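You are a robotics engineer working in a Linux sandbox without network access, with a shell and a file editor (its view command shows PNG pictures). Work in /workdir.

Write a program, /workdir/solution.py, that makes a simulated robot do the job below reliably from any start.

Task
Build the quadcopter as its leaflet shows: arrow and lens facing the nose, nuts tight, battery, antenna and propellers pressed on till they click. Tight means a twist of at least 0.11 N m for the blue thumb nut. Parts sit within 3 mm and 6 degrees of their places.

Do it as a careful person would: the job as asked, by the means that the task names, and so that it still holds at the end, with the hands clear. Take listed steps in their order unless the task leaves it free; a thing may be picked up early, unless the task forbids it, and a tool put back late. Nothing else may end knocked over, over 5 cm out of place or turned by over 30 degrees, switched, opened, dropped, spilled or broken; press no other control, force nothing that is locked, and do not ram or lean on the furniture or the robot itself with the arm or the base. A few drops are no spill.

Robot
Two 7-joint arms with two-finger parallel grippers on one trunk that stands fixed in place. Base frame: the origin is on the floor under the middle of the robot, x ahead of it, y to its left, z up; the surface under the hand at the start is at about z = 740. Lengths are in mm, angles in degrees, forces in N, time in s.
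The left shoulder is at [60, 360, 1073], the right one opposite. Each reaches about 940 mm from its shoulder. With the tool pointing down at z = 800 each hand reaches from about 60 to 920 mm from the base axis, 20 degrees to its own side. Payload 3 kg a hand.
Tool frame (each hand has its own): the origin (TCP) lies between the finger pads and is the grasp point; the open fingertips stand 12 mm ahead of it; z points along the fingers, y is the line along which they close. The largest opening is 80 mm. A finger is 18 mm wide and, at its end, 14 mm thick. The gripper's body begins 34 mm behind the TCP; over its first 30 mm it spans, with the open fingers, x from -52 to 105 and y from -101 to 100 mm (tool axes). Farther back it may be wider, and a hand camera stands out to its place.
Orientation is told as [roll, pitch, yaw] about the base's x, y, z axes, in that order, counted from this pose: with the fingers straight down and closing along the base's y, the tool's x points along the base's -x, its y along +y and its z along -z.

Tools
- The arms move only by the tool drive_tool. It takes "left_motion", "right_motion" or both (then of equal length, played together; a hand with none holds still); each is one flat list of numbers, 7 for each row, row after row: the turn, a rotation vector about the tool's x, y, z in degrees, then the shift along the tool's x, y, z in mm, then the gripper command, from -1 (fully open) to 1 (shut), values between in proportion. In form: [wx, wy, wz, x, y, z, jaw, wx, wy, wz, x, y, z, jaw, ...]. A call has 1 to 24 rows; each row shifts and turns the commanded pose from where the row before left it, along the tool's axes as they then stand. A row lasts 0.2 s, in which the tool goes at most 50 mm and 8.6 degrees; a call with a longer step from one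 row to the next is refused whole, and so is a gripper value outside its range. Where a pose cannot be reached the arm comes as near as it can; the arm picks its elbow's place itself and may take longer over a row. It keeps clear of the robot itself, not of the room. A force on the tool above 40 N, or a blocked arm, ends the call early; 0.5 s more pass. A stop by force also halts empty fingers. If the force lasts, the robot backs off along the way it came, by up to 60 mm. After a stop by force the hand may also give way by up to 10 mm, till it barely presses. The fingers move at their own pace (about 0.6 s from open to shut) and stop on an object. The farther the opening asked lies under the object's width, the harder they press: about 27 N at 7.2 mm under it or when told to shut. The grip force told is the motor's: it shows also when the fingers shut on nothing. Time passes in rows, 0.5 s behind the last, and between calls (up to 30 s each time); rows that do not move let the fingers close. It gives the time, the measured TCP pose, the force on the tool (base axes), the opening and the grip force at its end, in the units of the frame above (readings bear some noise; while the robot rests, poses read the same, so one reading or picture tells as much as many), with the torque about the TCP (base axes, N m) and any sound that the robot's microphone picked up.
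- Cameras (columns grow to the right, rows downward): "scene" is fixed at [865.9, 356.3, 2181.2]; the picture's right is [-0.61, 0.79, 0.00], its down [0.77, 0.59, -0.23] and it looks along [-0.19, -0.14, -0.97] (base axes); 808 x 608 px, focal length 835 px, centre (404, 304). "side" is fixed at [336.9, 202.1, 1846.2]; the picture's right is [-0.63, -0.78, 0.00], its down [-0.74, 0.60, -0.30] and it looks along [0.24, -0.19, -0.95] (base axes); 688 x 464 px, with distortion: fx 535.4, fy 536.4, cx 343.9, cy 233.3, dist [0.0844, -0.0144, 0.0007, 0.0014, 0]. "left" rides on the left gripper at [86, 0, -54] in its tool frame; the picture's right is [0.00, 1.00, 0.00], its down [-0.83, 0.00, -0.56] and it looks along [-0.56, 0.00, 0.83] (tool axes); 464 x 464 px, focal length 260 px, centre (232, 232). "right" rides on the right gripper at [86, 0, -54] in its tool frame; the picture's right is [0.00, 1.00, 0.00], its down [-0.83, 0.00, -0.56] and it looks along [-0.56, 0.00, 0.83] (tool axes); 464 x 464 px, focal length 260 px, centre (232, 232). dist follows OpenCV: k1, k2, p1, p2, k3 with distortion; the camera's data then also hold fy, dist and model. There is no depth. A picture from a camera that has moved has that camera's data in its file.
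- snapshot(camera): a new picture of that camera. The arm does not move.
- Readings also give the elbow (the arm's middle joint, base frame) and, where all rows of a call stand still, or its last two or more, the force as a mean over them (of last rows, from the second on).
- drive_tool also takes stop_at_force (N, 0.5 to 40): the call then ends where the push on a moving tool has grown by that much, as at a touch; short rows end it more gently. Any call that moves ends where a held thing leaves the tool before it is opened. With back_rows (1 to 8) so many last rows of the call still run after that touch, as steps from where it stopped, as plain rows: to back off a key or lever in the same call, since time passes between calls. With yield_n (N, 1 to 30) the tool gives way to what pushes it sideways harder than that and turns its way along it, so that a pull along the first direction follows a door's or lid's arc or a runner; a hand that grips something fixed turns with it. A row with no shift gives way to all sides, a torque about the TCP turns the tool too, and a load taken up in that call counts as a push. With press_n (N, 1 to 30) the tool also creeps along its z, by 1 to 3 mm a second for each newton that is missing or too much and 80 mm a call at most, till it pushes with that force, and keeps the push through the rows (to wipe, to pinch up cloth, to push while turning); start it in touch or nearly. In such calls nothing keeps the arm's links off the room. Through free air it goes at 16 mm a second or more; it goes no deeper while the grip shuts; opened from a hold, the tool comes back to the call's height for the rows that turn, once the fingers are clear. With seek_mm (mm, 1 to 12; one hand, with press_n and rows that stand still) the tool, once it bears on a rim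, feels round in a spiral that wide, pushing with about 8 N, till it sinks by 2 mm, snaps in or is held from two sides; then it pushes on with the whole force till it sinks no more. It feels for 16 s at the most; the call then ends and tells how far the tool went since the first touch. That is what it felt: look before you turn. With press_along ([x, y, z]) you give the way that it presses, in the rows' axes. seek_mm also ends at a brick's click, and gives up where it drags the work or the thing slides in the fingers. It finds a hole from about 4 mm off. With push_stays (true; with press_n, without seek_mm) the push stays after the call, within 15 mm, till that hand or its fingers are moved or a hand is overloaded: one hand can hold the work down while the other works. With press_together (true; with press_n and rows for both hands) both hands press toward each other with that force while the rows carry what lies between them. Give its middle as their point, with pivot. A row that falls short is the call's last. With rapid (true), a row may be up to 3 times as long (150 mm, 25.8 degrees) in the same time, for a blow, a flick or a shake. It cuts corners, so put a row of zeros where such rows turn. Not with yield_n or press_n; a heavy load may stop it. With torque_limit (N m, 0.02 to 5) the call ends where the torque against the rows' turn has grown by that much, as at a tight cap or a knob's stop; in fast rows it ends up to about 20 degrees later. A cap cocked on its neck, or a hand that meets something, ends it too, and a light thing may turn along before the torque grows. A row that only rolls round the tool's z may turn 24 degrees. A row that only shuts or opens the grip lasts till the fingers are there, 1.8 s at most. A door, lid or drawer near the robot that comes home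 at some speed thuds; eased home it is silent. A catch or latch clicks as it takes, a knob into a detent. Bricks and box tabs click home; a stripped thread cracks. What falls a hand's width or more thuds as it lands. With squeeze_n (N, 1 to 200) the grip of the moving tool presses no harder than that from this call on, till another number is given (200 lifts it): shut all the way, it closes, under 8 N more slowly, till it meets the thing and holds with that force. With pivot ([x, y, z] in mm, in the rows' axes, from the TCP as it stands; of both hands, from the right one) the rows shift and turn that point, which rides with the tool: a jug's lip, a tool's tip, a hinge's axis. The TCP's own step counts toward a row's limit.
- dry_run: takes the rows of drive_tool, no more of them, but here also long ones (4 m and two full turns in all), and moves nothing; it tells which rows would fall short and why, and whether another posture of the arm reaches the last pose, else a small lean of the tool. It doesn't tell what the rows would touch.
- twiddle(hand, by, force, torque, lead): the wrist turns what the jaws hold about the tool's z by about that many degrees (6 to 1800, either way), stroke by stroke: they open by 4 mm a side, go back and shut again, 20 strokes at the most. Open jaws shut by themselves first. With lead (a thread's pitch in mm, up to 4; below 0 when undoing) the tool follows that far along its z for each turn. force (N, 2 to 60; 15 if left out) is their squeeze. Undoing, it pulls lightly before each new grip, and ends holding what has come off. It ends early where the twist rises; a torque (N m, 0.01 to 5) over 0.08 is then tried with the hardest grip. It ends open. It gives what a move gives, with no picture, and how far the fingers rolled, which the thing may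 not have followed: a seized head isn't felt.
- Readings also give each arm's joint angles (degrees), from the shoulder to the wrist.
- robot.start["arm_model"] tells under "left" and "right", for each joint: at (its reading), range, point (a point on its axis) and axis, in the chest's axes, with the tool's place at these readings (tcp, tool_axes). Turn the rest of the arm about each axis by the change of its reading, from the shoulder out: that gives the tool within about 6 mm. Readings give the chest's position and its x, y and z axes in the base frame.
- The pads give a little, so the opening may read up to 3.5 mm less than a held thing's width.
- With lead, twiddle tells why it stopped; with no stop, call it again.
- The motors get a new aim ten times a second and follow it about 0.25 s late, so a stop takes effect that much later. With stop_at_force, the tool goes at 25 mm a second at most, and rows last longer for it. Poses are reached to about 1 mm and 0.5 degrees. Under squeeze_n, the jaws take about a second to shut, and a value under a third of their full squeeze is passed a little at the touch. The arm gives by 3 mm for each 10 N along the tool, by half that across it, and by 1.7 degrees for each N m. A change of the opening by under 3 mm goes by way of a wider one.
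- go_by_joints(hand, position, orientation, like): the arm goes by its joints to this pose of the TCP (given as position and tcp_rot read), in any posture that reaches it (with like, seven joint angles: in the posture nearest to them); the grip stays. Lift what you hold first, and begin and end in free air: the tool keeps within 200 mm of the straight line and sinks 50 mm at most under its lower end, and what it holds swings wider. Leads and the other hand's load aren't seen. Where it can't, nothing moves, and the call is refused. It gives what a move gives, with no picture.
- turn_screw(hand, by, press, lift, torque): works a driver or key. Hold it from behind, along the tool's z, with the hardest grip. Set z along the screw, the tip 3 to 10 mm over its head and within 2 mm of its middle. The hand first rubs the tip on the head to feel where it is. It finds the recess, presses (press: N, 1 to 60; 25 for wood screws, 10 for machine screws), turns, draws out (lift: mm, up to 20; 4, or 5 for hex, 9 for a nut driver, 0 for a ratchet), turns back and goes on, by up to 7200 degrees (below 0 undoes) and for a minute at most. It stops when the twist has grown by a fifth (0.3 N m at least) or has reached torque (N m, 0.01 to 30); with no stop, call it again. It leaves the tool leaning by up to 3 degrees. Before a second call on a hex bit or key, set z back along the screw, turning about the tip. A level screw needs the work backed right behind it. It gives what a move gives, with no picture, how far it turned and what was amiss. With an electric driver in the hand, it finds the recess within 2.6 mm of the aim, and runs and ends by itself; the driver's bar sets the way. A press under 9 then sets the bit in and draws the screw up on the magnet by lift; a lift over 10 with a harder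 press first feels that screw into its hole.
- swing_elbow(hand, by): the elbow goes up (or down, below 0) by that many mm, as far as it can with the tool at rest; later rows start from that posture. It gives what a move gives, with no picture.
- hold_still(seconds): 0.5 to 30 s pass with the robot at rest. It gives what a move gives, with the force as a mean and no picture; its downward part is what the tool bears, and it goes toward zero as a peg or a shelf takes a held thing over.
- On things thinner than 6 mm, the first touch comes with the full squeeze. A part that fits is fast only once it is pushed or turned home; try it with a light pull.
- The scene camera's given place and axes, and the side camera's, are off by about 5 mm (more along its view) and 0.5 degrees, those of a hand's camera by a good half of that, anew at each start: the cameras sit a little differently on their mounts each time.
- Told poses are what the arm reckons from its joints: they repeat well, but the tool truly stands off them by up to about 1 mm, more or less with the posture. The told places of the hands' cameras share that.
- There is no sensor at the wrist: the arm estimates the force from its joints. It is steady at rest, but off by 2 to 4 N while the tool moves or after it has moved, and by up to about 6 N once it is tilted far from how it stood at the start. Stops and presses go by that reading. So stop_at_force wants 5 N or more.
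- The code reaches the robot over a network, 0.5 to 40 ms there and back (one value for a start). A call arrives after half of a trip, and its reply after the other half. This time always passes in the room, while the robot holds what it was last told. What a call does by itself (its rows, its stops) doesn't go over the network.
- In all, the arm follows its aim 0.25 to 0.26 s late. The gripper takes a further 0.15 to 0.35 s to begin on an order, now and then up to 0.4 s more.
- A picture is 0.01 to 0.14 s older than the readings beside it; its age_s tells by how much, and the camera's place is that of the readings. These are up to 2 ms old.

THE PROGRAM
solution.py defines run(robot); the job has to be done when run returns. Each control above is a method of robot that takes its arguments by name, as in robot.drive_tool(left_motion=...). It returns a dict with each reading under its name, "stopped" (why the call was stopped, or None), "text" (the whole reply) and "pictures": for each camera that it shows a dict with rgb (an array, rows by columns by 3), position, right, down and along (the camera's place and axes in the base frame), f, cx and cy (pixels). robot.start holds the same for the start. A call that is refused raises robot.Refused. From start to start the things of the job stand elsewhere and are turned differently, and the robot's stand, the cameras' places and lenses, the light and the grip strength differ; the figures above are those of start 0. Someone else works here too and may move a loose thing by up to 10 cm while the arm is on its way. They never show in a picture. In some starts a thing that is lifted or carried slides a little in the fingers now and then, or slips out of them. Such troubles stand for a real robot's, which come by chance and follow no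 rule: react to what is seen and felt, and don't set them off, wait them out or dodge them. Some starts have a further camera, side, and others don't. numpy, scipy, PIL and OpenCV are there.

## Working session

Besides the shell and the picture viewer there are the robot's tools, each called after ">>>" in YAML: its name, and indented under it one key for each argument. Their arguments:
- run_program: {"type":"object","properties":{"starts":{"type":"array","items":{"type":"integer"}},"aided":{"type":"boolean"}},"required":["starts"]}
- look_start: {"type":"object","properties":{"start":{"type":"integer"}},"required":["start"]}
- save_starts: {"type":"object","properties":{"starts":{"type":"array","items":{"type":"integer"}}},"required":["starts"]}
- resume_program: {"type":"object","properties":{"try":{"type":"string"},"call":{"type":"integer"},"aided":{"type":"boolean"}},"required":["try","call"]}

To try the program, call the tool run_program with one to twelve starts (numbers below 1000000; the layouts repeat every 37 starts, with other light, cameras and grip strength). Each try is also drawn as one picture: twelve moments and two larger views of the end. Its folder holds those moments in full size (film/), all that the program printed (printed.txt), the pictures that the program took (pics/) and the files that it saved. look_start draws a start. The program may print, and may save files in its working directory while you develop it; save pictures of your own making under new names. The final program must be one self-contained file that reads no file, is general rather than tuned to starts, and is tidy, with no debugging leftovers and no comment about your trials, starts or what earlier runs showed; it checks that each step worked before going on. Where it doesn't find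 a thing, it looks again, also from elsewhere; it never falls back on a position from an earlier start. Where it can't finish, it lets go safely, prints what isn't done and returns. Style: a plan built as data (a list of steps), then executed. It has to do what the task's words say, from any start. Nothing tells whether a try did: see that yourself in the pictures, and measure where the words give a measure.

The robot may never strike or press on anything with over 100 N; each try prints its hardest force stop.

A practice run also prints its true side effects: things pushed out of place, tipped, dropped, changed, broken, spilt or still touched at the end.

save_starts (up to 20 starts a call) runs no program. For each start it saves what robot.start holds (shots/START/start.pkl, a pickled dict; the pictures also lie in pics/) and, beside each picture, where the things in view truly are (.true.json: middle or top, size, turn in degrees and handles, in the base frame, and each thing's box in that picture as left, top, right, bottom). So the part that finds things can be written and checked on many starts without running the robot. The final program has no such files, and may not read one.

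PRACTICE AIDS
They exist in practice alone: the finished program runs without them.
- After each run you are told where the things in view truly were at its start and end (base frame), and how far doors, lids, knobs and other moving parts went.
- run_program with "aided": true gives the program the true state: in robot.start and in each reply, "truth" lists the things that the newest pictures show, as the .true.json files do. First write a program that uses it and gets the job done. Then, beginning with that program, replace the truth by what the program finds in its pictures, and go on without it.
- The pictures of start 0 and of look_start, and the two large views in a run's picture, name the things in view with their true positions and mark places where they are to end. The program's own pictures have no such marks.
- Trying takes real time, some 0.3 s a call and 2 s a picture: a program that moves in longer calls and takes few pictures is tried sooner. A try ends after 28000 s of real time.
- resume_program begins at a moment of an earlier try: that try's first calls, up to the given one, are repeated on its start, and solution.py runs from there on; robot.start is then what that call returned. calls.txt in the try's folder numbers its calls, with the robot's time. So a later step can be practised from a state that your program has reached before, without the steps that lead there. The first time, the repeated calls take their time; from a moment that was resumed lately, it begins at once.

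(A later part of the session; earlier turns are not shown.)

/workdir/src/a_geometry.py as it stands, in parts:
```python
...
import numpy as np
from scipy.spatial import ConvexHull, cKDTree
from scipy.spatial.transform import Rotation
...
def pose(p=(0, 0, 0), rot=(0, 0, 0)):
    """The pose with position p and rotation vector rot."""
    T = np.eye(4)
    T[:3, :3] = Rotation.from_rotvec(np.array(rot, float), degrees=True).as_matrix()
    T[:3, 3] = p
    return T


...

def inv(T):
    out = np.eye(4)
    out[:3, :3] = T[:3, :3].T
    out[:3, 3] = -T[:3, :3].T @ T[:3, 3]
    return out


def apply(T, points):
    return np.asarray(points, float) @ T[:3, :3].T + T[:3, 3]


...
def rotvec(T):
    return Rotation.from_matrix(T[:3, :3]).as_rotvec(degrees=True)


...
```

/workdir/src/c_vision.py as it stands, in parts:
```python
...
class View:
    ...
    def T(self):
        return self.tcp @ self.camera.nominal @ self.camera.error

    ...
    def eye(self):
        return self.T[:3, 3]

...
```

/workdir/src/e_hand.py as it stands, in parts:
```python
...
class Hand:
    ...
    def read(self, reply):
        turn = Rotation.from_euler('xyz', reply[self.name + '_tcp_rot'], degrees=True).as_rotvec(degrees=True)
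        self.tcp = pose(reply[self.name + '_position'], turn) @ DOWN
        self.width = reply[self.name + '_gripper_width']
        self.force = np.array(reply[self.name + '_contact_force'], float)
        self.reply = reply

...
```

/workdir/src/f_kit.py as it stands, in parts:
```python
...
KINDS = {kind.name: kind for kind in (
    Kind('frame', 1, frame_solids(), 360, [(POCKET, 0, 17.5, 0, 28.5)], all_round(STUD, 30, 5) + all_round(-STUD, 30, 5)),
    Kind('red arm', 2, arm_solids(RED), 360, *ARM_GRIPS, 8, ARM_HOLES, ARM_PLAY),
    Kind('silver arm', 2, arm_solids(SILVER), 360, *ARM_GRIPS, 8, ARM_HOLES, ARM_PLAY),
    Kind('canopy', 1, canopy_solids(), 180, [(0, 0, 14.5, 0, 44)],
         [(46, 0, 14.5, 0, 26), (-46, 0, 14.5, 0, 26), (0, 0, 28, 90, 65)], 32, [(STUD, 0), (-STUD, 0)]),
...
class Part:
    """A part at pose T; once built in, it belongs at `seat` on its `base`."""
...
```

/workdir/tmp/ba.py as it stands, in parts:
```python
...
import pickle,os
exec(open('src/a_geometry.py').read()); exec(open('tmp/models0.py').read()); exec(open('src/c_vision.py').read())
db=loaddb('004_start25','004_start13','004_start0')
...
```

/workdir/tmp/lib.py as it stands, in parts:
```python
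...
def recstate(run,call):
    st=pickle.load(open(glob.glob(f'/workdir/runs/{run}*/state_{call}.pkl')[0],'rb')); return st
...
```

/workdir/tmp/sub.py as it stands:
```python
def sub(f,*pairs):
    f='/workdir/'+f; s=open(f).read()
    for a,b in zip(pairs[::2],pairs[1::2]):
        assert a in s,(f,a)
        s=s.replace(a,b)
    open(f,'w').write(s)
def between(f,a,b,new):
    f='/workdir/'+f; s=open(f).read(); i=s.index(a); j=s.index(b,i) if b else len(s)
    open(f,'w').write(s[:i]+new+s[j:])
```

```bash
cd /workdir && cat src/h_moves.py
```

```text
# ---------------------------------------------------------------- finding, taking and setting down parts

Grasp = collections.namedtuple('Grasp', 'hand on_part width opening cost')


def together(hands, goals):
    """Moves both hands at once."""
    paths = [hand.poses([goal]) for hand, goal in zip(hands, goals)]
    count = max(map(len, paths)) + 2
    paths = [path + path[-1:] * (count - len(path)) for path in paths]
    for first in range(0, count, 24):
        reply = hands[0].robot.drive_tool(**{hand.name + '_motion': hand.rows(path[first:first + 24])
                                             for hand, path in zip(hands, paths)})
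        for hand, path in zip(hands, paths):
            hand.read(reply)
            hand.aim = hand.tcp if reply['stopped'] or 'is now the measured' in reply['text'] else path[first:first + 24][-1]
        if reply['stopped']:
            return


def tool_poses(kind, grips, leans):
    """The tool's poses on a part for these grips and leans, with the part's width there."""
    turns = range(0, 360, ROUND if kind.period == ROUND else 180)
    for (x, y, z, yaw, width), turn, (pitch, roll) in itertools.product(grips, turns, leans):
        T = backed(tool(x, y, z - 8, yaw + turn, pitch, roll), 8)
        lowest = apply(T, finger_points(width + 10))[:, 2].min()
        yield raised(T, z - 12.5 - lowest), width, abs(pitch) + 4 * abs(roll)


class Handler:
    """Both hands at the bench; one works while the other is parked."""

    def __init__(self, robot):
        self.hands = [Hand(robot, 'left'), Hand(robot, 'right')]
        self.bench = Bench()
        self.site = None

    # ---- moving about

    def travel(self, hand, goal, lowest=100):
        """Takes the hand to the goal on the lowest way that is clear."""
        for other in self.hands:
            if other is not hand:
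                self.park(other)
        self.follow(hand, goal, lowest)

    def park(self, hand):
        goal = tool(310, 430 * hand.side, TABLE + 320)
        if np.linalg.norm((goal - hand.tcp)[:3, 3]) > 20:
            self.follow(hand, goal, 160)

    def follow(self, hand, goal, lowest):
        room = self.bench.room(hand.held)
        load = apply(hand.in_hand, hand.held.kind.shape.points[::6]) if hand.held else np.zeros((0, 3))
        opening = max(hand.width, hand.opening)
        best = None
        for detour, height in itertools.product((0, 120, 240), (40, 70, 100, 130, 170, 220, 280, 340)):
            ends = [backed(T, max(TABLE + max(height, lowest) - T[2, 3], 0) / -T[2, 2]) for T in (hand.aim, goal)]
            inner = [shifted(T, detour * unit(np.array([420 - T[0, 3], 100 * hand.side - T[1, 3], 0]))) if T[0, 3] > 520 else T
                     for T in ends]
            corners = [ends[0], *inner, ends[1], goal]
            poses = hand.poses(corners, 12)
            across = [T for T in poses if min(np.linalg.norm((T - end)[:2, 3]) for end in ends) > 30
                      and T[2, 3] > min(end[2, 3] for end in ends) - 1] or poses[-1:]
            depth = room.depth(poses, opening, load)
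            depth = max(depth.max() - max(depth[0], depth[-1]), 0)
            cost = (20 * depth + room.depth(across, opening, load, wide=True).max() + (height + detour) / 30
                    + 2 * max(max(map(hand.stretch, poses)) - 700, 0))
            if best is None or cost < best[0]:
                best = cost, depth, corners
        _, depth, corners = best
        corners = [T for T, before in zip(corners, [hand.aim] + corners) if not np.allclose(T, before)] or [goal]
        done = hand.go(*corners, still=2, **({'stop_at_force': 10} if depth > 2 else {}))
        hand.aim = hand.tcp
        if not done and np.linalg.norm((goal - hand.tcp)[:3, 3]) > 8:
            raise Setback(f'the {hand.name} hand was stopped on its way: {hand.reply["stopped"]}')

    # ---- looking

    def survey(self):
        """Pairs of views of the whole table from both hands."""
        for hand in self.hands:
            hand.opening = 80.0
        together(self.hands, [raised(hand.aim, max(TABLE + 345 - hand.aim[2, 3], 0)) for hand in self.hands])
        pairs = []
        for x, pitch, ys in ((420, 20, (420, -140)), (420, 20, (140, -420)), (625, 10, (140, -420)), (625, 10, (420, -140))):
            views = []
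            for aside in (-25, 25):
                together(self.hands, [tool(x, y + aside, TABLE + 420, 0, pitch) @ inv(pose(hand.camera.nominal[:3, 3]))
                                      for hand, y in zip(self.hands, ys)])
                views.append([hand.look() for hand in self.hands])
            pairs += zip(*views)
        return pairs

    def calibrate(self, hand, part):
        """Finds the error of the hand camera's mount from views of a large part with the wrist turned three ways."""
        room, views = self.bench.room(), []
        inwards = unit((hand.shoulder - part.T[:3, 3]) * (1, 1, 0))
        for turn, height in ((75, 95), (0, 150), (-75, 95)):
            places = [shifted(tool(*part.T[:2, 3], TABLE + height, hand.bearing(part.T[:3, 3]) + turn * hand.side),
                              back * (inwards + (0, 0, 0.3))) for back in range(0, 300, 20)]
            self.travel(hand, next(T for T in places if hand.reaches(T) and room.depth([T], 80, wide=True)[0] == 0))
            views.append(hand.look())
        self.find_near(part, views)
        return calibrate(part.kind.shape, part.T, views)

    def explore(self):
        """Finds the furniture and all parts, and calibrates the cameras."""
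        pairs = self.survey()
        views = [view for pair in pairs for view in pair]
        for hand in self.hands:
            balance([view for view in views if view.camera is hand.camera])
        found = search(KINDS['frame'], Mosaic(views, *TABLE_TOP))
        if not found:
            raise Setback('the frame is not to be seen')
        frame = Part(KINDS['frame'], found[0][1])
        self.bench.loose = [frame]
        self.bench.furniture = furniture(pairs, Relief().add(apply(frame.T, frame.kind.top)))
        for hand in self.hands[::-1]:
            frame.T, support = self.calibrate(hand, frame)
            if support < 0.4:
                hand.camera.error = np.eye(4)
                raise Setback(f'the {hand.name} camera could not be calibrated')
        self.bench.loose = []
        self.take_stock(pairs)

    def take_stock(self, pairs):
        """Finds the loose parts and the furniture in a survey's views."""
        bench = self.bench
        mosaic = Mosaic([view for pair in pairs for view in pair], *TABLE_TOP)
        bench.loose = []
        for kind in KINDS.values():
            wanted = kind.count - sum(part.kind is kind for part in bench.built.values())
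            if wanted:
                bench.loose += [Part(kind, T) for score, T in search(kind, mosaic, bench.parts())[:wanted] if score > 0.36]
        tops = Relief()
        for part in bench.parts():
            tops.add(apply(part.T, part.kind.top))
        bench.furniture = furniture(pairs, tops)

    def find_near(self, part, views, reach=125):
        """Searches the views for a part round its last known place; tells whether it was found."""
        mosaic = Mosaic(views, part.T[:2, 3] - reach, part.T[:2, 3] + reach)
        others = [other for other in self.bench.parts(part) if other.kind is part.kind or other in self.bench.built.values()]
        found = search(part.kind, mosaic, others)
        if found and found[0][0] > 0.42:
            part.T = min((found[0][1] @ twin for twin in part.kind.twins), key=lambda T: abs(yaw_of(inv(part.T) @ T)))
            return True
        return False

    def sight(self, part, views):
        """Refines a loose part's pose from close views; tells whether it lies where it was thought to."""
        T, support = part.kind.fit(part.T, views, (6, 6, 0.45, 0.15, 0.15, 10), self.bench.around(part), prior=levelled(part.T))
        last = Outline(part.kind.shape, T, views[-1], self.bench.around(part)).support(T)
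        note('sight', part.kind.name, offset_of(inv(part.T) @ T), support, last.mean())
        if len(last) < 10 or min(support, last.mean()) < 0.45:
            return False
        part.T = T
        return True

    def seek(self, hand, part, view):
        """Looks for a part that is not where it was, from above and then from farther off."""
        views = [view]
        for height, turn in ((190, 0), (230, 60), (230, -60)):
            place = self.lookout(hand, part.T[:3, 3], height, turn)
            self.travel(hand, place)
            views.append(hand.look())
            if self.find_near(part, views[1:]):
                return
        self.bench.loose.remove(part)

    def lookout(self, hand, point, height, turn):
        """A clear pose within reach from which the hand's camera sees the surroundings of the point."""
        room = self.bench.room(hand.held)
        yaw = hand.bearing(point) + turn
        inwards = unit((hand.shoulder - point) * (1, 1, 0))
        above = flat(*point[:2], TABLE + height, yaw) @ pose((30, 0, 0)) @ DOWN
        places = [shifted(above, back * (inwards + (0, 0, 0.6))) for back in range(0, 300, 20)]
        return next((T for T in places if hand.reaches(T) and room.depth([T], 80, wide=True)[0] == 0), places[-1])

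    # ---- choosing a grasp

    def grasps(self, part, T, goals=None, room=None):
        """The ways to take the part from pose T, best first: upright ones that reach a goal too, or without goals, any."""
        kind, room, found = part.kind, room or self.bench.room(part), []
        leans = [(0, 0)] if goals else itertools.product((0, 10, -10, 20, -20, 30, -30, 40, -40), (0, 7, -7))
        for on_part, width, lean in tool_poses(kind, kind.grips + ([] if goals else kind.spare), leans):
            G = T @ on_part
            hands = [hand for hand in self.hands if hand.reaches(G) and hand.reaches(backed(G, 100))
                     and (not goals or any(hand.reaches(goal @ on_part) for goal in goals))]
            for hand in hands:
                for spare in (14, 8):
                    way = [backed(G, by) for by in (0, 30, 60, 100)]
                    opening = min(width + spare, 80)
                    cost = (10 * room.depth(way, opening).max() + min(room.depth(way, opening, wide=True).max(), 40) / 10
                            + lean / 8 + (14 - spare) / 3 + 3 * (width != kind.grips[0][4]) + abs(hand.spin(G)) / 150
                            + max(hand.stretch(G) - 600, 0) / 50 + max(-hand.side * G[1, 3], 0) / 50)
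                    found.append(Grasp(hand, on_part, width, opening, cost))
        return sorted(found, key=lambda grasp: grasp.cost)

    # ---- taking and setting down

    def take(self, part, grasp):
        hand, on_part = grasp.hand, grasp.on_part
        hand.opening, planned, views = grasp.opening, part.T, []
        for distance in (100, 40):
            if views:
                hand.go(backed(part.T @ on_part, distance), step=20)
            else:
                self.travel(hand, backed(part.T @ on_part, distance))
            views.append(hand.look())
            if not self.sight(part, views):
                self.seek(hand, part, views[-1])
                raise Setback(f'the {part.kind.name} is not where it was')
            if np.abs(offset_of(inv(planned) @ part.T)).max() > 7:
                raise Setback(f'the {part.kind.name} has moved')
        G = part.T @ on_part
        hand.go(backed(G, 8), step=8, still=0, stop_at_force=7) and hand.go(G, step=2.5, stop_at_force=7)
        note('down', offset_of(inv(part.T @ on_part) @ hand.tcp), hand.force, hand.reply['stopped'])
        if apply(inv(G), hand.tcp[:3, 3])[2] < -2.5:
            hand.go(backed(G, 60), step=15)
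            raise Setback(f'a finger came down on something beside the {part.kind.name}')
        hand.set_jaws(0)
        note('shut', hand.width, grasp.width, hand.force)
        if not grasp.width - 4.5 < hand.width < grasp.width + 3:
            hand.set_jaws(grasp.opening)
            hand.go(backed(G, 60), step=15)
            raise Setback(f'the fingers missed the {part.kind.name}')
        axes = inv(part.T) @ hand.tcp
        centred = shifted(part.T, -hand.tcp[:3, 1] * (axes[:3, 1] @ (on_part - axes)[:3, 3]))
        view = hand.look()
        T, support = part.kind.fit(centred, [view], (1, 1, 0.2, 0.7 if on_part[2, 1] ** 2 < 1e-3 else 5, 0.2, 3), self.bench.around(part))
        note('held', offset_of(inv(centred) @ T), support, offset_of(inv(T) @ hand.tcp @ DOWN))
        part.T = T if support > 0.35 else centred
        hand.held, hand.in_hand, hand.grip_width = part, inv(hand.tcp) @ part.T, hand.width
        hand.grip_outline = Outline(part.kind.shape, part.T, view, self.bench.around(part)).learn(part.T)
        hand.go(raised(hand.aim, 12), step=6, still=0)

    def check_load(self, hand, view):
        """Follows the held part's pose in the fingers by the edges that it showed when taken, and hides it in the view."""
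        part = hand.held
        if hand.width < hand.grip_width - 4:
            raise Setback(f'the {part.kind.name} slipped out')
        expected, outline = hand.tcp @ hand.in_hand, hand.grip_outline.in_view(view)
        if len(outline.points) > 15:
            options = []
            for x, z, pitch in ((0, 0, 0), (0, 3, 0), (0, 7, 0), (3, 0, 0), (-3, 0, 0), (0, 0, 5), (0, 0, -5), (0, 2, 12), (0, 2, -12)):
                T = hand.tcp @ pose((x, 0, z), (0, pitch, 0)) @ hand.in_hand
                for reach in (2, 1.5) if not options else (7, 4, 2.5, 1.5):
                    T = align([outline], T, expected, (2, 0.5, 3, 1, 4, 0.01 if part.kind.period == ROUND else 2), reach)
                options.append((outline.support(T).mean() - 0.04 * bool(options), T))
            support, T = max(options, key=lambda option: option[0])
            shift = np.linalg.norm(outline.project(T)[0] - outline.project(expected)[0], axis=1).mean()
            note('load', offset_of(inv(expected) @ T), support, shift, len(outline.points))
            if support > 0.4 and shift > 0.45:
                note('SLID', offset_of(inv(hand.tcp) @ T @ inv(hand.in_hand)))
                hand.in_hand = inv(hand.tcp) @ T
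        part.T = hand.tcp @ hand.in_hand
        view.hidden.append(part.thing)

    def let_go(self, hand, rise=45):
        part, hand.held = hand.held, None
        part.T = hand.tcp @ hand.in_hand
        hand.set_jaws(hand.grip_width + 9)
        hand.go(backed(hand.aim, 15), step=5, still=0)
        hand.go(backed(hand.aim, rise - 15), step=15)
        return part

    def set_down(self, hand, T):
        """Lays the held part on the table at pose T."""
        self.travel(hand, raised(T @ inv(hand.in_hand), 22), 40)
        self.check_load(hand, hand.look())
        G = T @ inv(hand.in_hand)
        hand.go(raised(G, 6), step=8, still=0, stop_at_force=7) and hand.go(raised(G, -1.3), step=1.2, stop_at_force=6)
        part = self.let_go(hand, 70)
        part.T = levelled(part.T)
        view = hand.look()
        if not self.sight(part, [view]):
            self.seek(hand, part, view)
            raise Setback(f'the {part.kind.name} did not stay where it was laid')

    def free_place(self, part, grasp, goals=None):
        """A pose on the table, clear of all else and of the drone's site, at which the part is easy to take again."""
        bench, hand, room = self.bench, grasp.hand, self.bench.room(part)
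        taken = Relief(room.near.heights).add(apply(self.site, DRONE.top)).heights > 0
        space = Relief(cv2.distanceTransform((~taken).astype(np.uint8), cv2.DIST_L2, 5) * Relief.CELL)
        options = []
        for x, y, yaw in itertools.product(range(280, 720, 20), range(-440, 441, 20), range(0, 360, 30)):
            options.append((x, y, yaw))
        options = np.array(options, float)
        points = part.kind.top[::len(part.kind.top) // 40]
        clearance = np.zeros(len(options))
        for yaw in range(0, 360, 30):
            rows = options[:, 2] == yaw
            clearance[rows] = space.at(options[rows, None, :2] + turned(points[:, :2], yaw)).min(1)
        costs = (np.maximum(60 - clearance, 0) / 5 + np.linalg.norm(options[:, :2] - part.T[:2, 3], axis=1) / 200
                 + np.linalg.norm(options[:, :2] - self.site[:2, 3], axis=1) / 150
                 + np.abs(wrap(options[:, 2] - yaw_of(part.T))) / 180 + 1e3 * (clearance < 8))
        best = None
        for index in np.argsort(costs)[:400]:
            if best and costs[index] > best[0]:
                break
            T = flat(*options[index, :2], TABLE, options[index, 2])
            G = T @ grasp.on_part
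            if hand.reaches(G) and hand.reaches(backed(G, 70)):
                again = self.grasps(part, T, goals or [T], room)
                cost = costs[index] + 10 * room.depth([G, backed(G, 40)], grasp.width + 9).max() + (again[0].cost if again else 99) / 3
                if best is None or cost < best[0]:
                    best = cost, T
        if best is None:
            raise Setback(f'no free place for the {part.kind.name}')
        return best[1]

    def shift(self, part, goals=None):
        """Moves a part, taken in whatever way is possible, to a free place."""
        options = self.grasps(part, part.T)
        if not options:
            raise Setback(f'the {part.kind.name} is out of reach')
        grasp = options[0]
        note('shift', part.kind.name, grasp.hand.name, offset_of(grasp.on_part @ DOWN), grasp.cost)
        place = self.free_place(part, grasp, goals)
        self.take(part, grasp)
        self.set_down(grasp.hand, place)
```

```bash
cd /workdir && cat src/i_job.py exp/dev.py exp/e3.py exp/e5.py tmp/lib.py tmp/t11.py tmp/sub.py
```

```text
# ---------------------------------------------------------------- the job

class Job(Handler):
    def choose_site(self, frame):
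        """A pose for the frame, in easy reach of both hands, with as few parts as can be in the drone's way."""
        def distances(relief):
            return Relief(cv2.distanceTransform((relief.heights == 0).astype(np.uint8), cv2.DIST_L2, 5) * Relief.CELL)
        places = grid(np.arange(340.0, 620, 10), np.arange(-180.0, 181, 10)).reshape(-1, 3)[:, :2]
        outline, feet = DRONE.top[::60, :2], DRONE.top[np.abs(DRONE.top[:, :2]).max(1) < 95][::40, :2]
        fixed = distances(self.bench.furniture)
        tall = distances(Relief(self.bench.furniture.heights > 35)).at(places)
        loose = [(part, distances(Relief().add(apply(part.T, part.kind.top)))) for part in self.bench.loose if part is not frame]
        options = []
        for yaw in range(0, 180, 10):
            cost = (np.linalg.norm((places - (440, 0)) * (1, 1.3), axis=1) / 120 + np.maximum(230 - tall, 0) / 5
                    + np.maximum(32 - fixed.at(places[:, None] + turned(feet, yaw)).min(1), 0))
            for part, distance in loose:
                gap = distance.at(places[:, None] + turned(outline, yaw)).min(1)
                if part.kind.name == 'antenna':
                    gap = np.minimum(gap, distance.at(places) - 115)
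                cost += (gap < 30) * (2 if part.kind.name == 'antenna' else 1) + np.maximum(55 - gap, 0) / 100
            options += [(cost.min(), flat(*places[cost.argmin()], TABLE, yaw + turn)) for turn in (0, 180)]
        best = min(cost for cost, _ in options)
        return [T for cost, T in sorted(options, key=lambda option: option[0]) if cost < best + 0.4]

    def make_room(self, part, T):
        """Moves loose parts out of the way of a part that is to go to pose T."""
        needed = Relief().add(apply(T, part.kind.top)).grown(26)
        for other in list(self.bench.loose):
            close = other.kind.name == 'antenna' and np.linalg.norm((other.T - self.site)[:2, 3]) < 140
            if other is not part and (close or needed.at(apply(other.T, other.kind.top)).any()):
                self.shift(other)

    def fetch(self, part, goals):
        """Takes the part in such a way that it can be put at one of the goals; gives the hand and that goal's index."""
        room = self.bench.room(part)
        for _ in range(3):
            best = None
            for grasp in self.grasps(part, part.T, goals, room)[:12]:
                for index, goal in enumerate(goals):
                    G = goal @ grasp.on_part
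                    if grasp.hand.reaches(G):
                        cost = grasp.cost + 10 * room.depth([G], grasp.width + 9)[0] + abs(grasp.hand.spin(G)) / 100
                        cost += min(room.depth([G], grasp.width + 9, wide=True)[0], 40) / 20
                        if best is None or cost < best[0]:
                            best = cost, grasp, index
            note('fetch', part.kind.name, part.T[:2, 3], best and (best[0], best[1].cost, best[1].hand.name))
            if best and best[0] < 22:
                self.take(part, best[1])
                return best[1].hand, best[2]
            self.shift(part, goals)
        raise Setback(f'no good grasp for the {part.kind.name}')

    def lay_frame(self):
        frame = next(part for part in self.bench.loose if part.kind.name == 'frame')
        sites = self.choose_site(frame)
        ways = [(grasp.cost + np.abs(yaw_of(inv(frame.T) @ T)) / 180 + rank / 10, grasp, T)
                for grasp in self.grasps(frame, frame.T)[:30] for rank, T in enumerate(sites)
                if grasp.hand.reaches(T @ grasp.on_part)]
        _, grasp, self.site = min(ways, key=lambda way: way[0])
        note('site', offset_of(self.site), grasp.hand.name, offset_of(grasp.on_part @ DOWN), grasp.cost)
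        self.make_room(frame, self.site)
        self.take(frame, grasp)
        self.set_down(grasp.hand, self.site)
        self.site = frame.T
        self.install('frame', frame)

    def install(self, name, part, base=None, seat=None):
        self.bench.loose.remove(part)
        self.bench.built[name] = part
        part.base, part.seat = base, seat

    def sight_drone(self, views):
        """Refines the poses of the drone's parts from the views; tells for each what share of its edges is found."""
        parts = list(self.bench.built.values())
        before = [part.T for part in parts]
        supports = fit_together(parts, views)
        note('drone', offset_of(inv(before[0]) @ parts[0].T), np.concatenate(supports).mean(), np.array([s.mean() if len(s) else -1 for s in supports]))
        if not np.concatenate(supports).mean() > 0.45:
            for part, T in zip(parts, before):
                part.T = T
            raise Setback('the drone is not where it was')
        self.site = parts[0].T
        return dict(zip(self.bench.built, supports))

    def line_up(self, hand, goal):
        """Brings the held part to the goal from above, making up for the arm's own small miss."""
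        aim = goal @ inv(hand.in_hand)
        wanted = aim
        for attempt in range(5):
            hand.go(raised(aim, 5), step=10, still=0) if hand.aim[2, 3] > aim[2, 3] + 20 else None
            hand.go(raised(aim, 5), aim, step=3)
            miss = apply(inv(goal) @ hand.tcp @ hand.in_hand, hand.held.kind.holes) - hand.held.kind.holes
            note('line', offset_of(inv(goal) @ hand.tcp @ hand.in_hand))
            if np.linalg.norm(miss[:, :2], axis=1).max() < 0.3 + 0.05 * attempt:
                break
            aim = aim @ pose(*np.split(offset_of(inv(hand.tcp) @ wanted) * (1 if attempt == 0 else 0.7), 2))

    def put_on(self, step):
        bench, kind = self.bench, KINDS[step.kind]
        seats = [step.seat @ twin for twin in kind.twins]
        goals = [bench.built[step.base].T @ seat for seat in seats]
        part = min((part for part in bench.loose if part.kind is kind), key=lambda part: np.linalg.norm((part.T - goals[0])[:2, 3]))
        self.make_room(part, goals[0])
        hand, index = self.fetch(part, goals)
        seat = seats[index]
        self.travel(hand, raised(goals[index] @ inv(hand.in_hand), kind.entry + 38), 40)
        views = []
        for height in (kind.entry + 5, kind.entry + 2.5):
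            views.append(hand.look())
            self.check_load(hand, views[-1])
            self.sight_drone(views)
            goal = bench.built[step.base].T @ seat
            if len(views) == 1:
                hand.go(raised(goal @ inv(hand.in_hand), height), step=8)
        self.line_up(hand, raised(goal @ pose(CFG.get('miss', {}).get(step.name, (0, 0, 0))), height))
        getattr(self, step.finish)(hand, goal)
        self.let_go(hand)
        part.T = goal
        self.install(step.name, part, bench.built[step.base], seat)
        support = self.sight_drone([hand.look()])[step.name]
        note('RESULT', step.name, part.misfit, support.mean(), len(support))

    def lower(self, hand, goal, beyond, force):
        """Lowers the held part to a little beyond the goal, or till it bears; gives its height over the goal."""
        start = hand.aim
        total = (hand.tcp @ hand.in_hand - goal)[2, 3] + beyond
        depths = np.r_[np.arange(1, min(7, total)), np.arange(7, total - beyond - 3, 3), np.arange(max(total - beyond - 3, 7), total), total]
        hand.drive([raised(start, -depth) for depth in (*depths, total)], stop_at_force=force)
        miss = offset_of(inv(goal) @ hand.tcp @ hand.in_hand)
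        note('lower', miss, hand.force, hand.reply['stopped'], sounds(hand))
        return miss[2]

    def lay(self, hand, goal):
        if self.lower(hand, goal, 2, 9) > 2:
            self.feel(hand, goal, 8)

    def feel(self, hand, goal, force):
        hand.drive([hand.aim] * 3, press_n=force, seek_mm=2.5)
        note('seek', offset_of(inv(goal) @ hand.tcp @ hand.in_hand), hand.force, brief(hand))
        hand.aim = hand.tcp

    def click(self, hand, goal):
        if self.lower(hand, goal, 2, 9) > 4:
            self.feel(hand, goal, 8)
        for _ in range(6):
            hand.go(raised(hand.aim, -1.2), step=1)
            note('press', offset_of(inv(goal) @ hand.tcp @ hand.in_hand), hand.force, hand.reply['stopped'], sounds(hand))
            if 'click' in hand.reply['text']:
                break

    def screw(self, hand, goal):
        self.lower(hand, goal, 2, 6)
        hand.aim = hand.tcp
        left = 2160
        while True:
            stroke = min(left, hand.spin(hand.aim) + 140)
            hand.roll(stroke)
            left -= stroke
            if left < 1:
                return
            hand.set_jaws(27)
            hand.roll(hand.spin(hand.aim) - 140)
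            hand.go(hand.aim @ pose((0, 0, stroke / 450)), still=0)
            hand.set_jaws(0)
            note('stroke', left, offset_of(inv(goal) @ hand.tcp @ DOWN), hand.force, hand.width)


import pickle, os, json, time, traceback
np.set_printoptions(suppress=True,precision=2,linewidth=220)
CFG=json.load(open('/workdir/exp/cfg.json'))
LOG={'calls':0,'t':0,'f':None}
def note(*a):
    def f(x):
        if isinstance(x,(float,np.floating)): return f'{x:.2f}'
        if isinstance(x,tuple): return '('+' '.join(map(f,x))+')'
        return ' '.join(str(x).split())
    if LOG['f'] is None: LOG['f']=open('log.txt','a')
    print(f"[{LOG['calls']} {LOG['t']:.0f}s]",*map(f,a),file=LOG['f'],flush=True)
def sounds(hand):
    return [l for l in hand.reply['text'].split('\n') if not l.startswith(('left','right','chest','time','stopped'))]
class Counted:
    def __init__(s,robot,start): s.r=robot; s.start=start; s.Refused=robot.Refused
    def __getattr__(s,n):
        def call(**k):
            r=getattr(s.r,n)(**k); LOG['calls']+=1; LOG['t']=r.get('time',LOG['t']); return r
        return call
def save(job,name):
    b=job.bench
    st=dict(calls=LOG['calls'],furn=b.furniture.heights,loose=[(p.kind.name,p.T) for p in b.loose],built=[(n,p.kind.name,p.T) for n,p in b.built.items()],site=job.site,
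      hands=[dict(tcp=h.tcp,aim=h.aim,opening=h.opening,width=h.width,force=h.force,reply={k:v for k,v in h.reply.items() if k!='pictures'},in_hand=h.in_hand,grip_width=h.grip_width,outline=h.held and {k:v for k,v in h.grip_outline.__dict__.items() if k!='view'},held=b.loose.index(h.held) if h.held else None,cam=(h.camera.nominal,h.camera.error,h.camera.gains)) for h in job.hands],start=job.hands[0].robot.start)
    st['start']={k:({c:{kk:vv for kk,vv in p.items() if kk!='rgb'} for c,p in v.items()} if k=='pictures' else v) for k,v in st['start'].items()}
    pickle.dump(st,open(f'state_{LOG["calls"]}.pkl','wb')); note('SAVED',name)
def load(robot,path):
    st=pickle.load(open(path,'rb')); LOG['calls']=st['calls']
    job=Job(Counted(robot,st['start'])); b=job.bench
    b.furniture=Relief(st['furn']); b.loose=[Part(KINDS[k],T) for k,T in st['loose']]; b.built={n:Part(KINDS[k],T) for n,k,T in st['built']}; job.site=st['site']
    for s in make_plan():
        if s.name in b.built:
            p=b.built[s.name]; p.base=b.built[s.base]; p.seat=min((s.seat@t for t in p.kind.twins),key=lambda S:abs(yaw_of(inv(p.base.T@S)@p.T)))
    for h,d in zip(job.hands,st['hands']):
        h.camera.nominal,h.camera.error,h.camera.gains=d.pop('cam'); i=d.pop('held'); o=d.pop('outline',None); h.grip_outline=Outline.__new__(Outline); h.grip_outline.__dict__.update(o or {}); h.__dict__.update(d); h.held=None if i is None else b.loose[i]
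    return job
_look=Hand.look
def _rec(self):
    v=_look(self)
    pickle.dump(dict(call=LOG['calls'],h=self.name,img=v.image.astype(np.uint8),f=v.focal,c=v.centre,tcp=v.tcp,w=self.width,cam=(self.camera.nominal,self.camera.error,self.camera.gains),
        held=self.held and (self.held.kind.name,self.in_hand)),open('views.pkl','ab'))
    return v
Hand.look=_rec
def brief(hand):
    return ' | '.join(l for l in hand.reply['text'].split('\n') if not l.startswith(('left_','right_','chest','time')))
def tru(robot,cam,*names):
    r=robot.snapshot(camera=cam); t=r.get('truth') or []
    t=t['things'] if isinstance(t,dict) else t
    return [(x['name'],x.get('centre'),x.get('yaw')) for x in t if any(n in x['name'] for n in names)]
def allowed(hand):
    return [l for l in hand.reply['text'].split('\n') if 'allow' in l]
def run(robot):
    job=Job(Counted(robot,robot.start))
    try:
        job.explore(); note([(p.kind.name,p.T[:2,3].round()) for p in job.bench.loose],[offset_of(h.camera.error) for h in job.hands]); save(job,'explored')
        job.lay_frame(); save(job,'frame')
        for step in make_plan():
            job.put_on(step); save(job,step.name)
    except SystemExit: save(job,'exit')
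    except Exception: note(traceback.format_exc()); print(traceback.format_exc()); save(job,'error')
def run(robot):
    cfg=json.load(open('/workdir/exp/cfg.json'))
    job=load(robot,'/workdir/runs/'+cfg['state'])
    try:
        for step in make_plan():
            if step.name in job.bench.built or step.name in cfg.get('skip',()): continue
            for attempt in range(3):
                try:
                    job.put_on(step); break
                except Setback as e:
                    note('SETBACK',e)
                    if any(h.held for h in job.hands) or attempt==2: raise
            save(job,step.name)
            if step.name==cfg.get('until'): break
    except SystemExit: save(job,'exit')
    except Exception: note(traceback.format_exc()); print(traceback.format_exc()); save(job,'error')
import glob
for f in sorted(glob.glob('/workdir/src/*.py')): exec(compile(open(f).read(),f,'exec'))
exec(open('/workdir/tmp/common.py').read())
def overlay(view,items,box=None,scale=2,around=()):
    im=cv2.resize(np.clip(view.image,0,255).astype(np.uint8),None,fx=scale,fy=scale,interpolation=cv2.INTER_CUBIC)
    for shape,T in items:
        o=Outline(shape,T,view,around)
        if not len(o.points): continue
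        px=o.project(T)[0]; s=o.support(T)
        for p,q in zip(px,s): cv2.circle(im,tuple(np.round(((p+0.5)*scale-0.5)*16).astype(int).tolist()),10,(0,255,0) if q>0.5 else (255,0,255),-1,cv2.LINE_AA,4)
    if box is not None:
        c,h=box; im=cv2.getRectSubPix(im,(2*h,2*h),tuple(map(float,(np.array(c)+0.5)*scale)))
    return im
np.set_printoptions(suppress=True,precision=2,linewidth=200)
def fingers(tcp,w): return [(FINGER,tcp@flat(0,0,0,a)@pose((0,w/2,0))) for a in (0,180)]
def dbviews(run):
    cams={}; out=[]
    for d in loaddb(run):
        if 'R' not in d: continue
        tcp=np.eye(4); tcp[:3,:3]=d['R']; tcp[:3,3]=d['p']
        cam=cams.setdefault(d['h'],Camera(inv(tcp)@told_pose(d['cam'])))
        v=View(d['cam'],cam,tcp,fingers(tcp,d['w'])); v.name=d['name']; v.h=d['h']; out.append(v)
    return out
def fakecal(vs,s):
    "calibrate survey cameras on true part poses"
    tr=[(k,T) for k,T in truth(s) if k in ('frame','red arm','canopy','battery','orange propeller','silver arm')]
    shp={'frame':Shape(frame_solids()),'red arm':Shape(arm_solids(RED)),'silver arm':Shape(arm_solids(SILVER)),'canopy':Shape(canopy_solids()),'battery':Shape(battery_solids()),'orange propeller':Shape(propeller_solids(ORANGE,1))}
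    for h in ('left','right'):
        V=[v for v in vs if v.h==h]; L=[]
        for v in V:
            for k,T in tr:
                if v.clear(T[None,:3,3])[0]<0.5: continue
                own,sc=fit(shp[k],T,[v],(8,8,0.3,0.3,0.3,3),reaches=(6,4,2,1.5),limit=150)
                if sc>0.5: o=Outline(shp[k],own,v,limit=150); L.append((o,o.match(own,1.5),T))
        cam=V[0].camera; st=1/np.array([3.5]*3+[.4]*3)
        for tol in (10,5,2,1.5,1.5):
            m,J=zip(*[o.equations(T,f,tol) for o,f,T in L]); A=np.vstack([np.vstack(J)[:,6:],np.diag(st)]); b=np.concatenate([*m,-offset_of(cam.error)*st])
            d=np.linalg.solve(A.T@A,A.T@b); cam.error=cam.error@pose(d[:3],d[3:])
        print(h,offset_of(cam.error))
def recviews(run):
    out={}; f=open(glob.glob(f'/workdir/runs/{run}*/views.pkl')[0],'rb')
    while True:
        try: d=pickle.load(f)
        except EOFError: return out
        cam=Camera(d['cam'][0]); cam.error,cam.gains=d['cam'][1:]
        v=View(dict(rgb=d['img'],f=d['f'][0],cx=d['c'][0]+.5,cy=d['c'][1]+.5),cam,d['tcp'],fingers(d['tcp'],d['w'])); v.d=d; v.h=d['h']; out[d['call']]=v
def recstate(run,call):
    st=pickle.load(open(glob.glob(f'/workdir/runs/{run}*/state_{call}.pkl')[0],'rb')); return st
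def show(ims,cols,path='/workdir/tmp/sheet.png'):
    ims=list(ims)
    while len(ims)%cols: ims.append(np.zeros_like(ims[0]))
    cv2.imwrite(path,np.vstack([np.hstack(ims[i:i+cols]) for i in range(0,len(ims),cols)])[...,::-1])
exec(open('tmp/lib.py').read())
import sys
def getparts(st):
    B={n:Part(KINDS[k],T) for n,k,T in st['built']}
    for s in make_plan():
        if s.name in B and s.base: p=B[s.name]; p.base=B[s.base]; p.seat=min((s.seat@t for t in p.kind.twins),key=lambda S:abs(yaw_of(inv(p.base.T@S)@p.T)))
    return B
if __name__=='__main__':
  run,call=sys.argv[1],int(sys.argv[2]); V=recviews(run); st=recstate(run,call)
  ims=[]
  for c in map(int,sys.argv[3:]):
    B=getparts(st); parts=list(B.values()); T0=parts[0].T
    v=V[c]
    if v.d['held']: v.hidden.append((KINDS[v.d['held'][0]].shape,v.tcp@v.d['held'][1]))
    t=time.time(); S=fit_together(parts,[v]); print(c,offset_of(inv(T0)@parts[0].T),np.concatenate(S).mean(),time.time()-t)
    for (n,p),s in zip(B.items(),S): print('   ',n,p.misfit if p.base else '',len(s),round(s.mean(),2) if len(s) else '')
    im=None
    for p in parts:
        o=overlay(v,[p.thing],scale=1.5,around=[q.thing for q in parts if q is not p]); b=overlay(v,[],scale=1.5)
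        if im is None: im=b.copy()
        m=(o!=b).any(2); im[m]=o[m]
    ims.append(im)
  show(ims,2)
def sub(f,*pairs):
    f='/workdir/'+f; s=open(f).read()
    for a,b in zip(pairs[::2],pairs[1::2]):
        assert a in s,(f,a)
        s=s.replace(a,b)
    open(f,'w').write(s)
def between(f,a,b,new):
    f='/workdir/'+f; s=open(f).read(); i=s.index(a); j=s.index(b,i) if b else len(s)
    open(f,'w').write(s[:i]+new+s[j:])
```

```bash
cd /workdir && cat > tmp/t12.py <<'E'
exec(open('tmp/lib.py').read())
for run,c in (('014',224),('023',247),('023',269),('023',330)):
    st=recstate(run,c)
    print(run,c,[(n,float(np.abs(T[:3,:3]@T[:3,:3].T-np.eye(3)).max().round(12))) for n,k,T in st['built']][:3], [float(np.abs(h['aim'][:3,:3]@h['aim'][:3,:3].T-np.eye(3)).max()) for h in st['hands']])
E
python tmp/t12.py; cat tmp/common.py; cat tmp/sh.py
```

```text
014 224 [('frame', 7.35648e-07), ('front right arm', 7.35648e-07), ('front left arm', 7.35648e-07)] [3.3306690738754696e-16, 1.673908768168501e-47]
023 247 [('frame', 1.9862374e-05), ('front right arm', 1.9862374e-05), ('front left arm', 1.9862374e-05)] [2.2992461950039764e-19, 2.220446049250313e-16]
023 269 [('frame', 0.000536145545), ('front right arm', 0.000536145545), ('front left arm', 0.000536145545)] [1.1102230246251565e-16, 1.281493576506023e-19]
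023 330 [('frame', 0.014375505061), ('front right arm', 0.014375505061), ('front left arm', 0.014375505061)] [2.220446049250313e-16, 8.881784197001252e-16]
import sys,time,json,pickle,glob; sys.path.insert(0,'/workdir')
from dev import loaddb,sheet
TRUE={'carbon frame':('frame',-90,(-2,0,0)),'silver motor arm':('silver arm',0,(0.5,0,0)),'red motor arm':('red arm',0,(0.5,0,0)),'green power board':('power board',90,(0,0,0)),
 'blue flight controller':('flight controller',-90,(0,0,0)),'green canopy':('canopy',90,(0,0,0)),'white camera':('camera',-90,(-3.5,0,0)),'yellow banded battery':('battery',90,(0,0,0)),
 'blue thumb nut':('nut',0,(0,0,0)),'orange propeller':('orange propeller',90,(0,0,0)),'green propeller':('green propeller',90,(0,0,0))}
def truth(s):
    return [(TRUE[t['name']][0],flat(*t['centre'][:2],740,t['yaw']+TRUE[t['name']][1])@pose(TRUE[t['name']][2])) for t in json.load(open(f'/workdir/shots/{s}/pics/000_scene.true.json'))['things']]
import sys,cv2,numpy as np
# usage: sh.py run cols scale pic...
run,cols,scale=sys.argv[1],int(sys.argv[2]),float(sys.argv[3])
import glob
ims=[]
for p in sys.argv[4:]:
    f=glob.glob(f'/workdir/runs/{run}*/pics/{int(p):03d}_*.png')[0]
    im=cv2.resize(cv2.imread(f),None,fx=scale,fy=scale,interpolation=cv2.INTER_CUBIC if scale>1 else cv2.INTER_AREA); cv2.putText(im,p,(4,16),0,0.55,(0,255,255),1); ims.append(im)
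while len(ims)%cols: ims.append(np.zeros_like(ims[0]))
cv2.imwrite('/workdir/tmp/sheet.png',np.vstack([np.hstack(ims[i:i+cols]) for i in range(0,len(ims),cols)]))
```

```bash
cd /workdir && cat > tmp/ed.py <<'E'
exec(open('tmp/sub.py').read())
between('src/a_geometry.py','def inv(T):','def apply','')
sub('src/a_geometry.py','from scipy.spatial import ConvexHull','from numpy.linalg import inv\nfrom scipy.spatial import ConvexHull')
sub('exp/dev.py',"b.built={n:Part(KINDS[k],T) for n,k,T in st['built']}","b.built={n:Part(KINDS[k],pose(T[:3,3],rotvec(T))) for n,k,T in st['built']}")
sub('tmp/t11.py',"B={n:Part(KINDS[k],T) for","B={n:Part(KINDS[k],pose(T[:3,3],rotvec(T))) for")
E
python tmp/ed.py; echo '{"state":"023_start0/state_330.pkl"}' > exp/cfg.json; python tmp/t11.py 023 330 330 341 343 283
```

```text
330 [-0.62  0.34 -0.38 -0.07  0.02 -0.43] 0.7913516201755353 0.24881529808044434
    frame  164 0.77
    front right arm [-0.08  1.05 -0.08 -0.02 -0.03  1.58] 383 0.76
    front left arm [-0.05 -0.31 -0.02 -0.13 -0.04 -0.78] 412 0.83
    rear left arm [ 0.21  0.76 -0.   -0.05  0.05  0.41] 125 0.61
    rear right arm [ 0.13  1.09  0.03 -0.15 -0.11  1.75] 304 0.9
    power board [ 0.14  0.62  0.01 -0.08  0.02  0.13] 120 0.76
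    flight controller [ 0. -0.  0. -0.  0.  0.] 0 
    camera [ 0.08 -0.07  0.14  0.37 -0.03  0.13] 78 0.75
    canopy [ 0.35  0.04 -0.04  0.06  0.05  0.1 ] 359 0.83
    front nut [ 0.02  0.05 -0.24 -0.03  0.07 -0.  ] 115 0.66
341 [-0.32  0.23 -0.01 -0.15 -0.04 -0.53] 0.8290852452803443 0.2312474250793457
    frame  210 0.83
    front right arm [-0.08  1.22 -0.11 -0.05  0.01  1.45] 354 0.78
    front left arm [ 0.06 -0.08  0.02 -0.14 -0.06 -0.65] 408 0.89
    rear left arm [ 0.31  0.99 -0.03  0.02  0.06  1.34] 422 0.79
    rear right arm [ 0.    0.99  0.03 -0.03 -0.1   1.68] 212 0.86
    power board [ 0.25  0.12 -0.   -0.01  0.06  0.07] 123 0.7
    flight controller [ 0.  0.  0. -0.  0.  0.] 0 
    camera [ 0.02 -0.14  0.14  0.12  0.22 -0.33] 103 0.93
    canopy [ 0.31  0.22  0.01 -0.16  0.1   0.17] 380 0.86
    front nut [ 0.03  0.02 -0.11  0.    0.05 -0.  ] 113 0.78
343 [-0.36  0.65 -0.1  -0.13 -0.05 -0.45] 0.8058419763306394 0.22302651405334473
    frame  200 0.81
    front right arm [-0.05  1.1  -0.14 -0.08  0.1   1.59] 282 0.76
    front left arm [ 0.06 -0.16 -0.05 -0.07 -0.1  -0.69] 280 0.94
    rear left arm [ 0.33  0.92 -0.    0.06  0.03  1.37] 418 0.78
    rear right arm [ 0.01  0.91  0.03 -0.05 -0.06  1.49] 66 0.77
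    power board [ 0.24  0.16 -0.02 -0.01  0.04 -0.08] 130 0.72
    flight controller [ 0. -0.  0.  0.  0. -0.] 0 
    camera [ 0.07 -0.06  0.17  0.03  0.4  -0.03] 22 0.93
    canopy [ 0.36  0.18  0.01 -0.24  0.14  0.23] 377 0.84
    front nut [ 0.05  0.03 -0.06  0.01  0.1   0.  ] 126 0.65
283 [-0.63 -1.18 -0.4  -0.19 -0.07  0.14] 0.784166291827818 0.27296876907348633
    frame  204 0.91
    front right arm [ 0.11  0.06  0.05 -0.    0.01 -0.45] 205 0.87
    front left arm [ 0.08 -0.32 -0.01  0.08 -0.21 -0.09] 403 0.71
    rear left arm [-0.15  0.2  -0.04  0.19 -0.12  0.61] 254 0.91
    rear right arm [ 0.04 -0.06  0.   -0.03  0.03 -0.16] 298 0.71
    power board [-0.12  0.29 -0.03 -0.03  0.    0.05] 128 0.71
    flight controller [-0. -0.  0. -0.  0. -0.] 0 
    camera [ 0.16 -0.17  0.23 -0.4  -0.06  0.09] 137 0.87
    canopy [-0.22  0.31 -0.02 -0.15  0.01 -0.17] 368 0.9
    front nut [ 0.03 -0.   -0.64  0.01  0.02 -0.  ] 101 0.11
```

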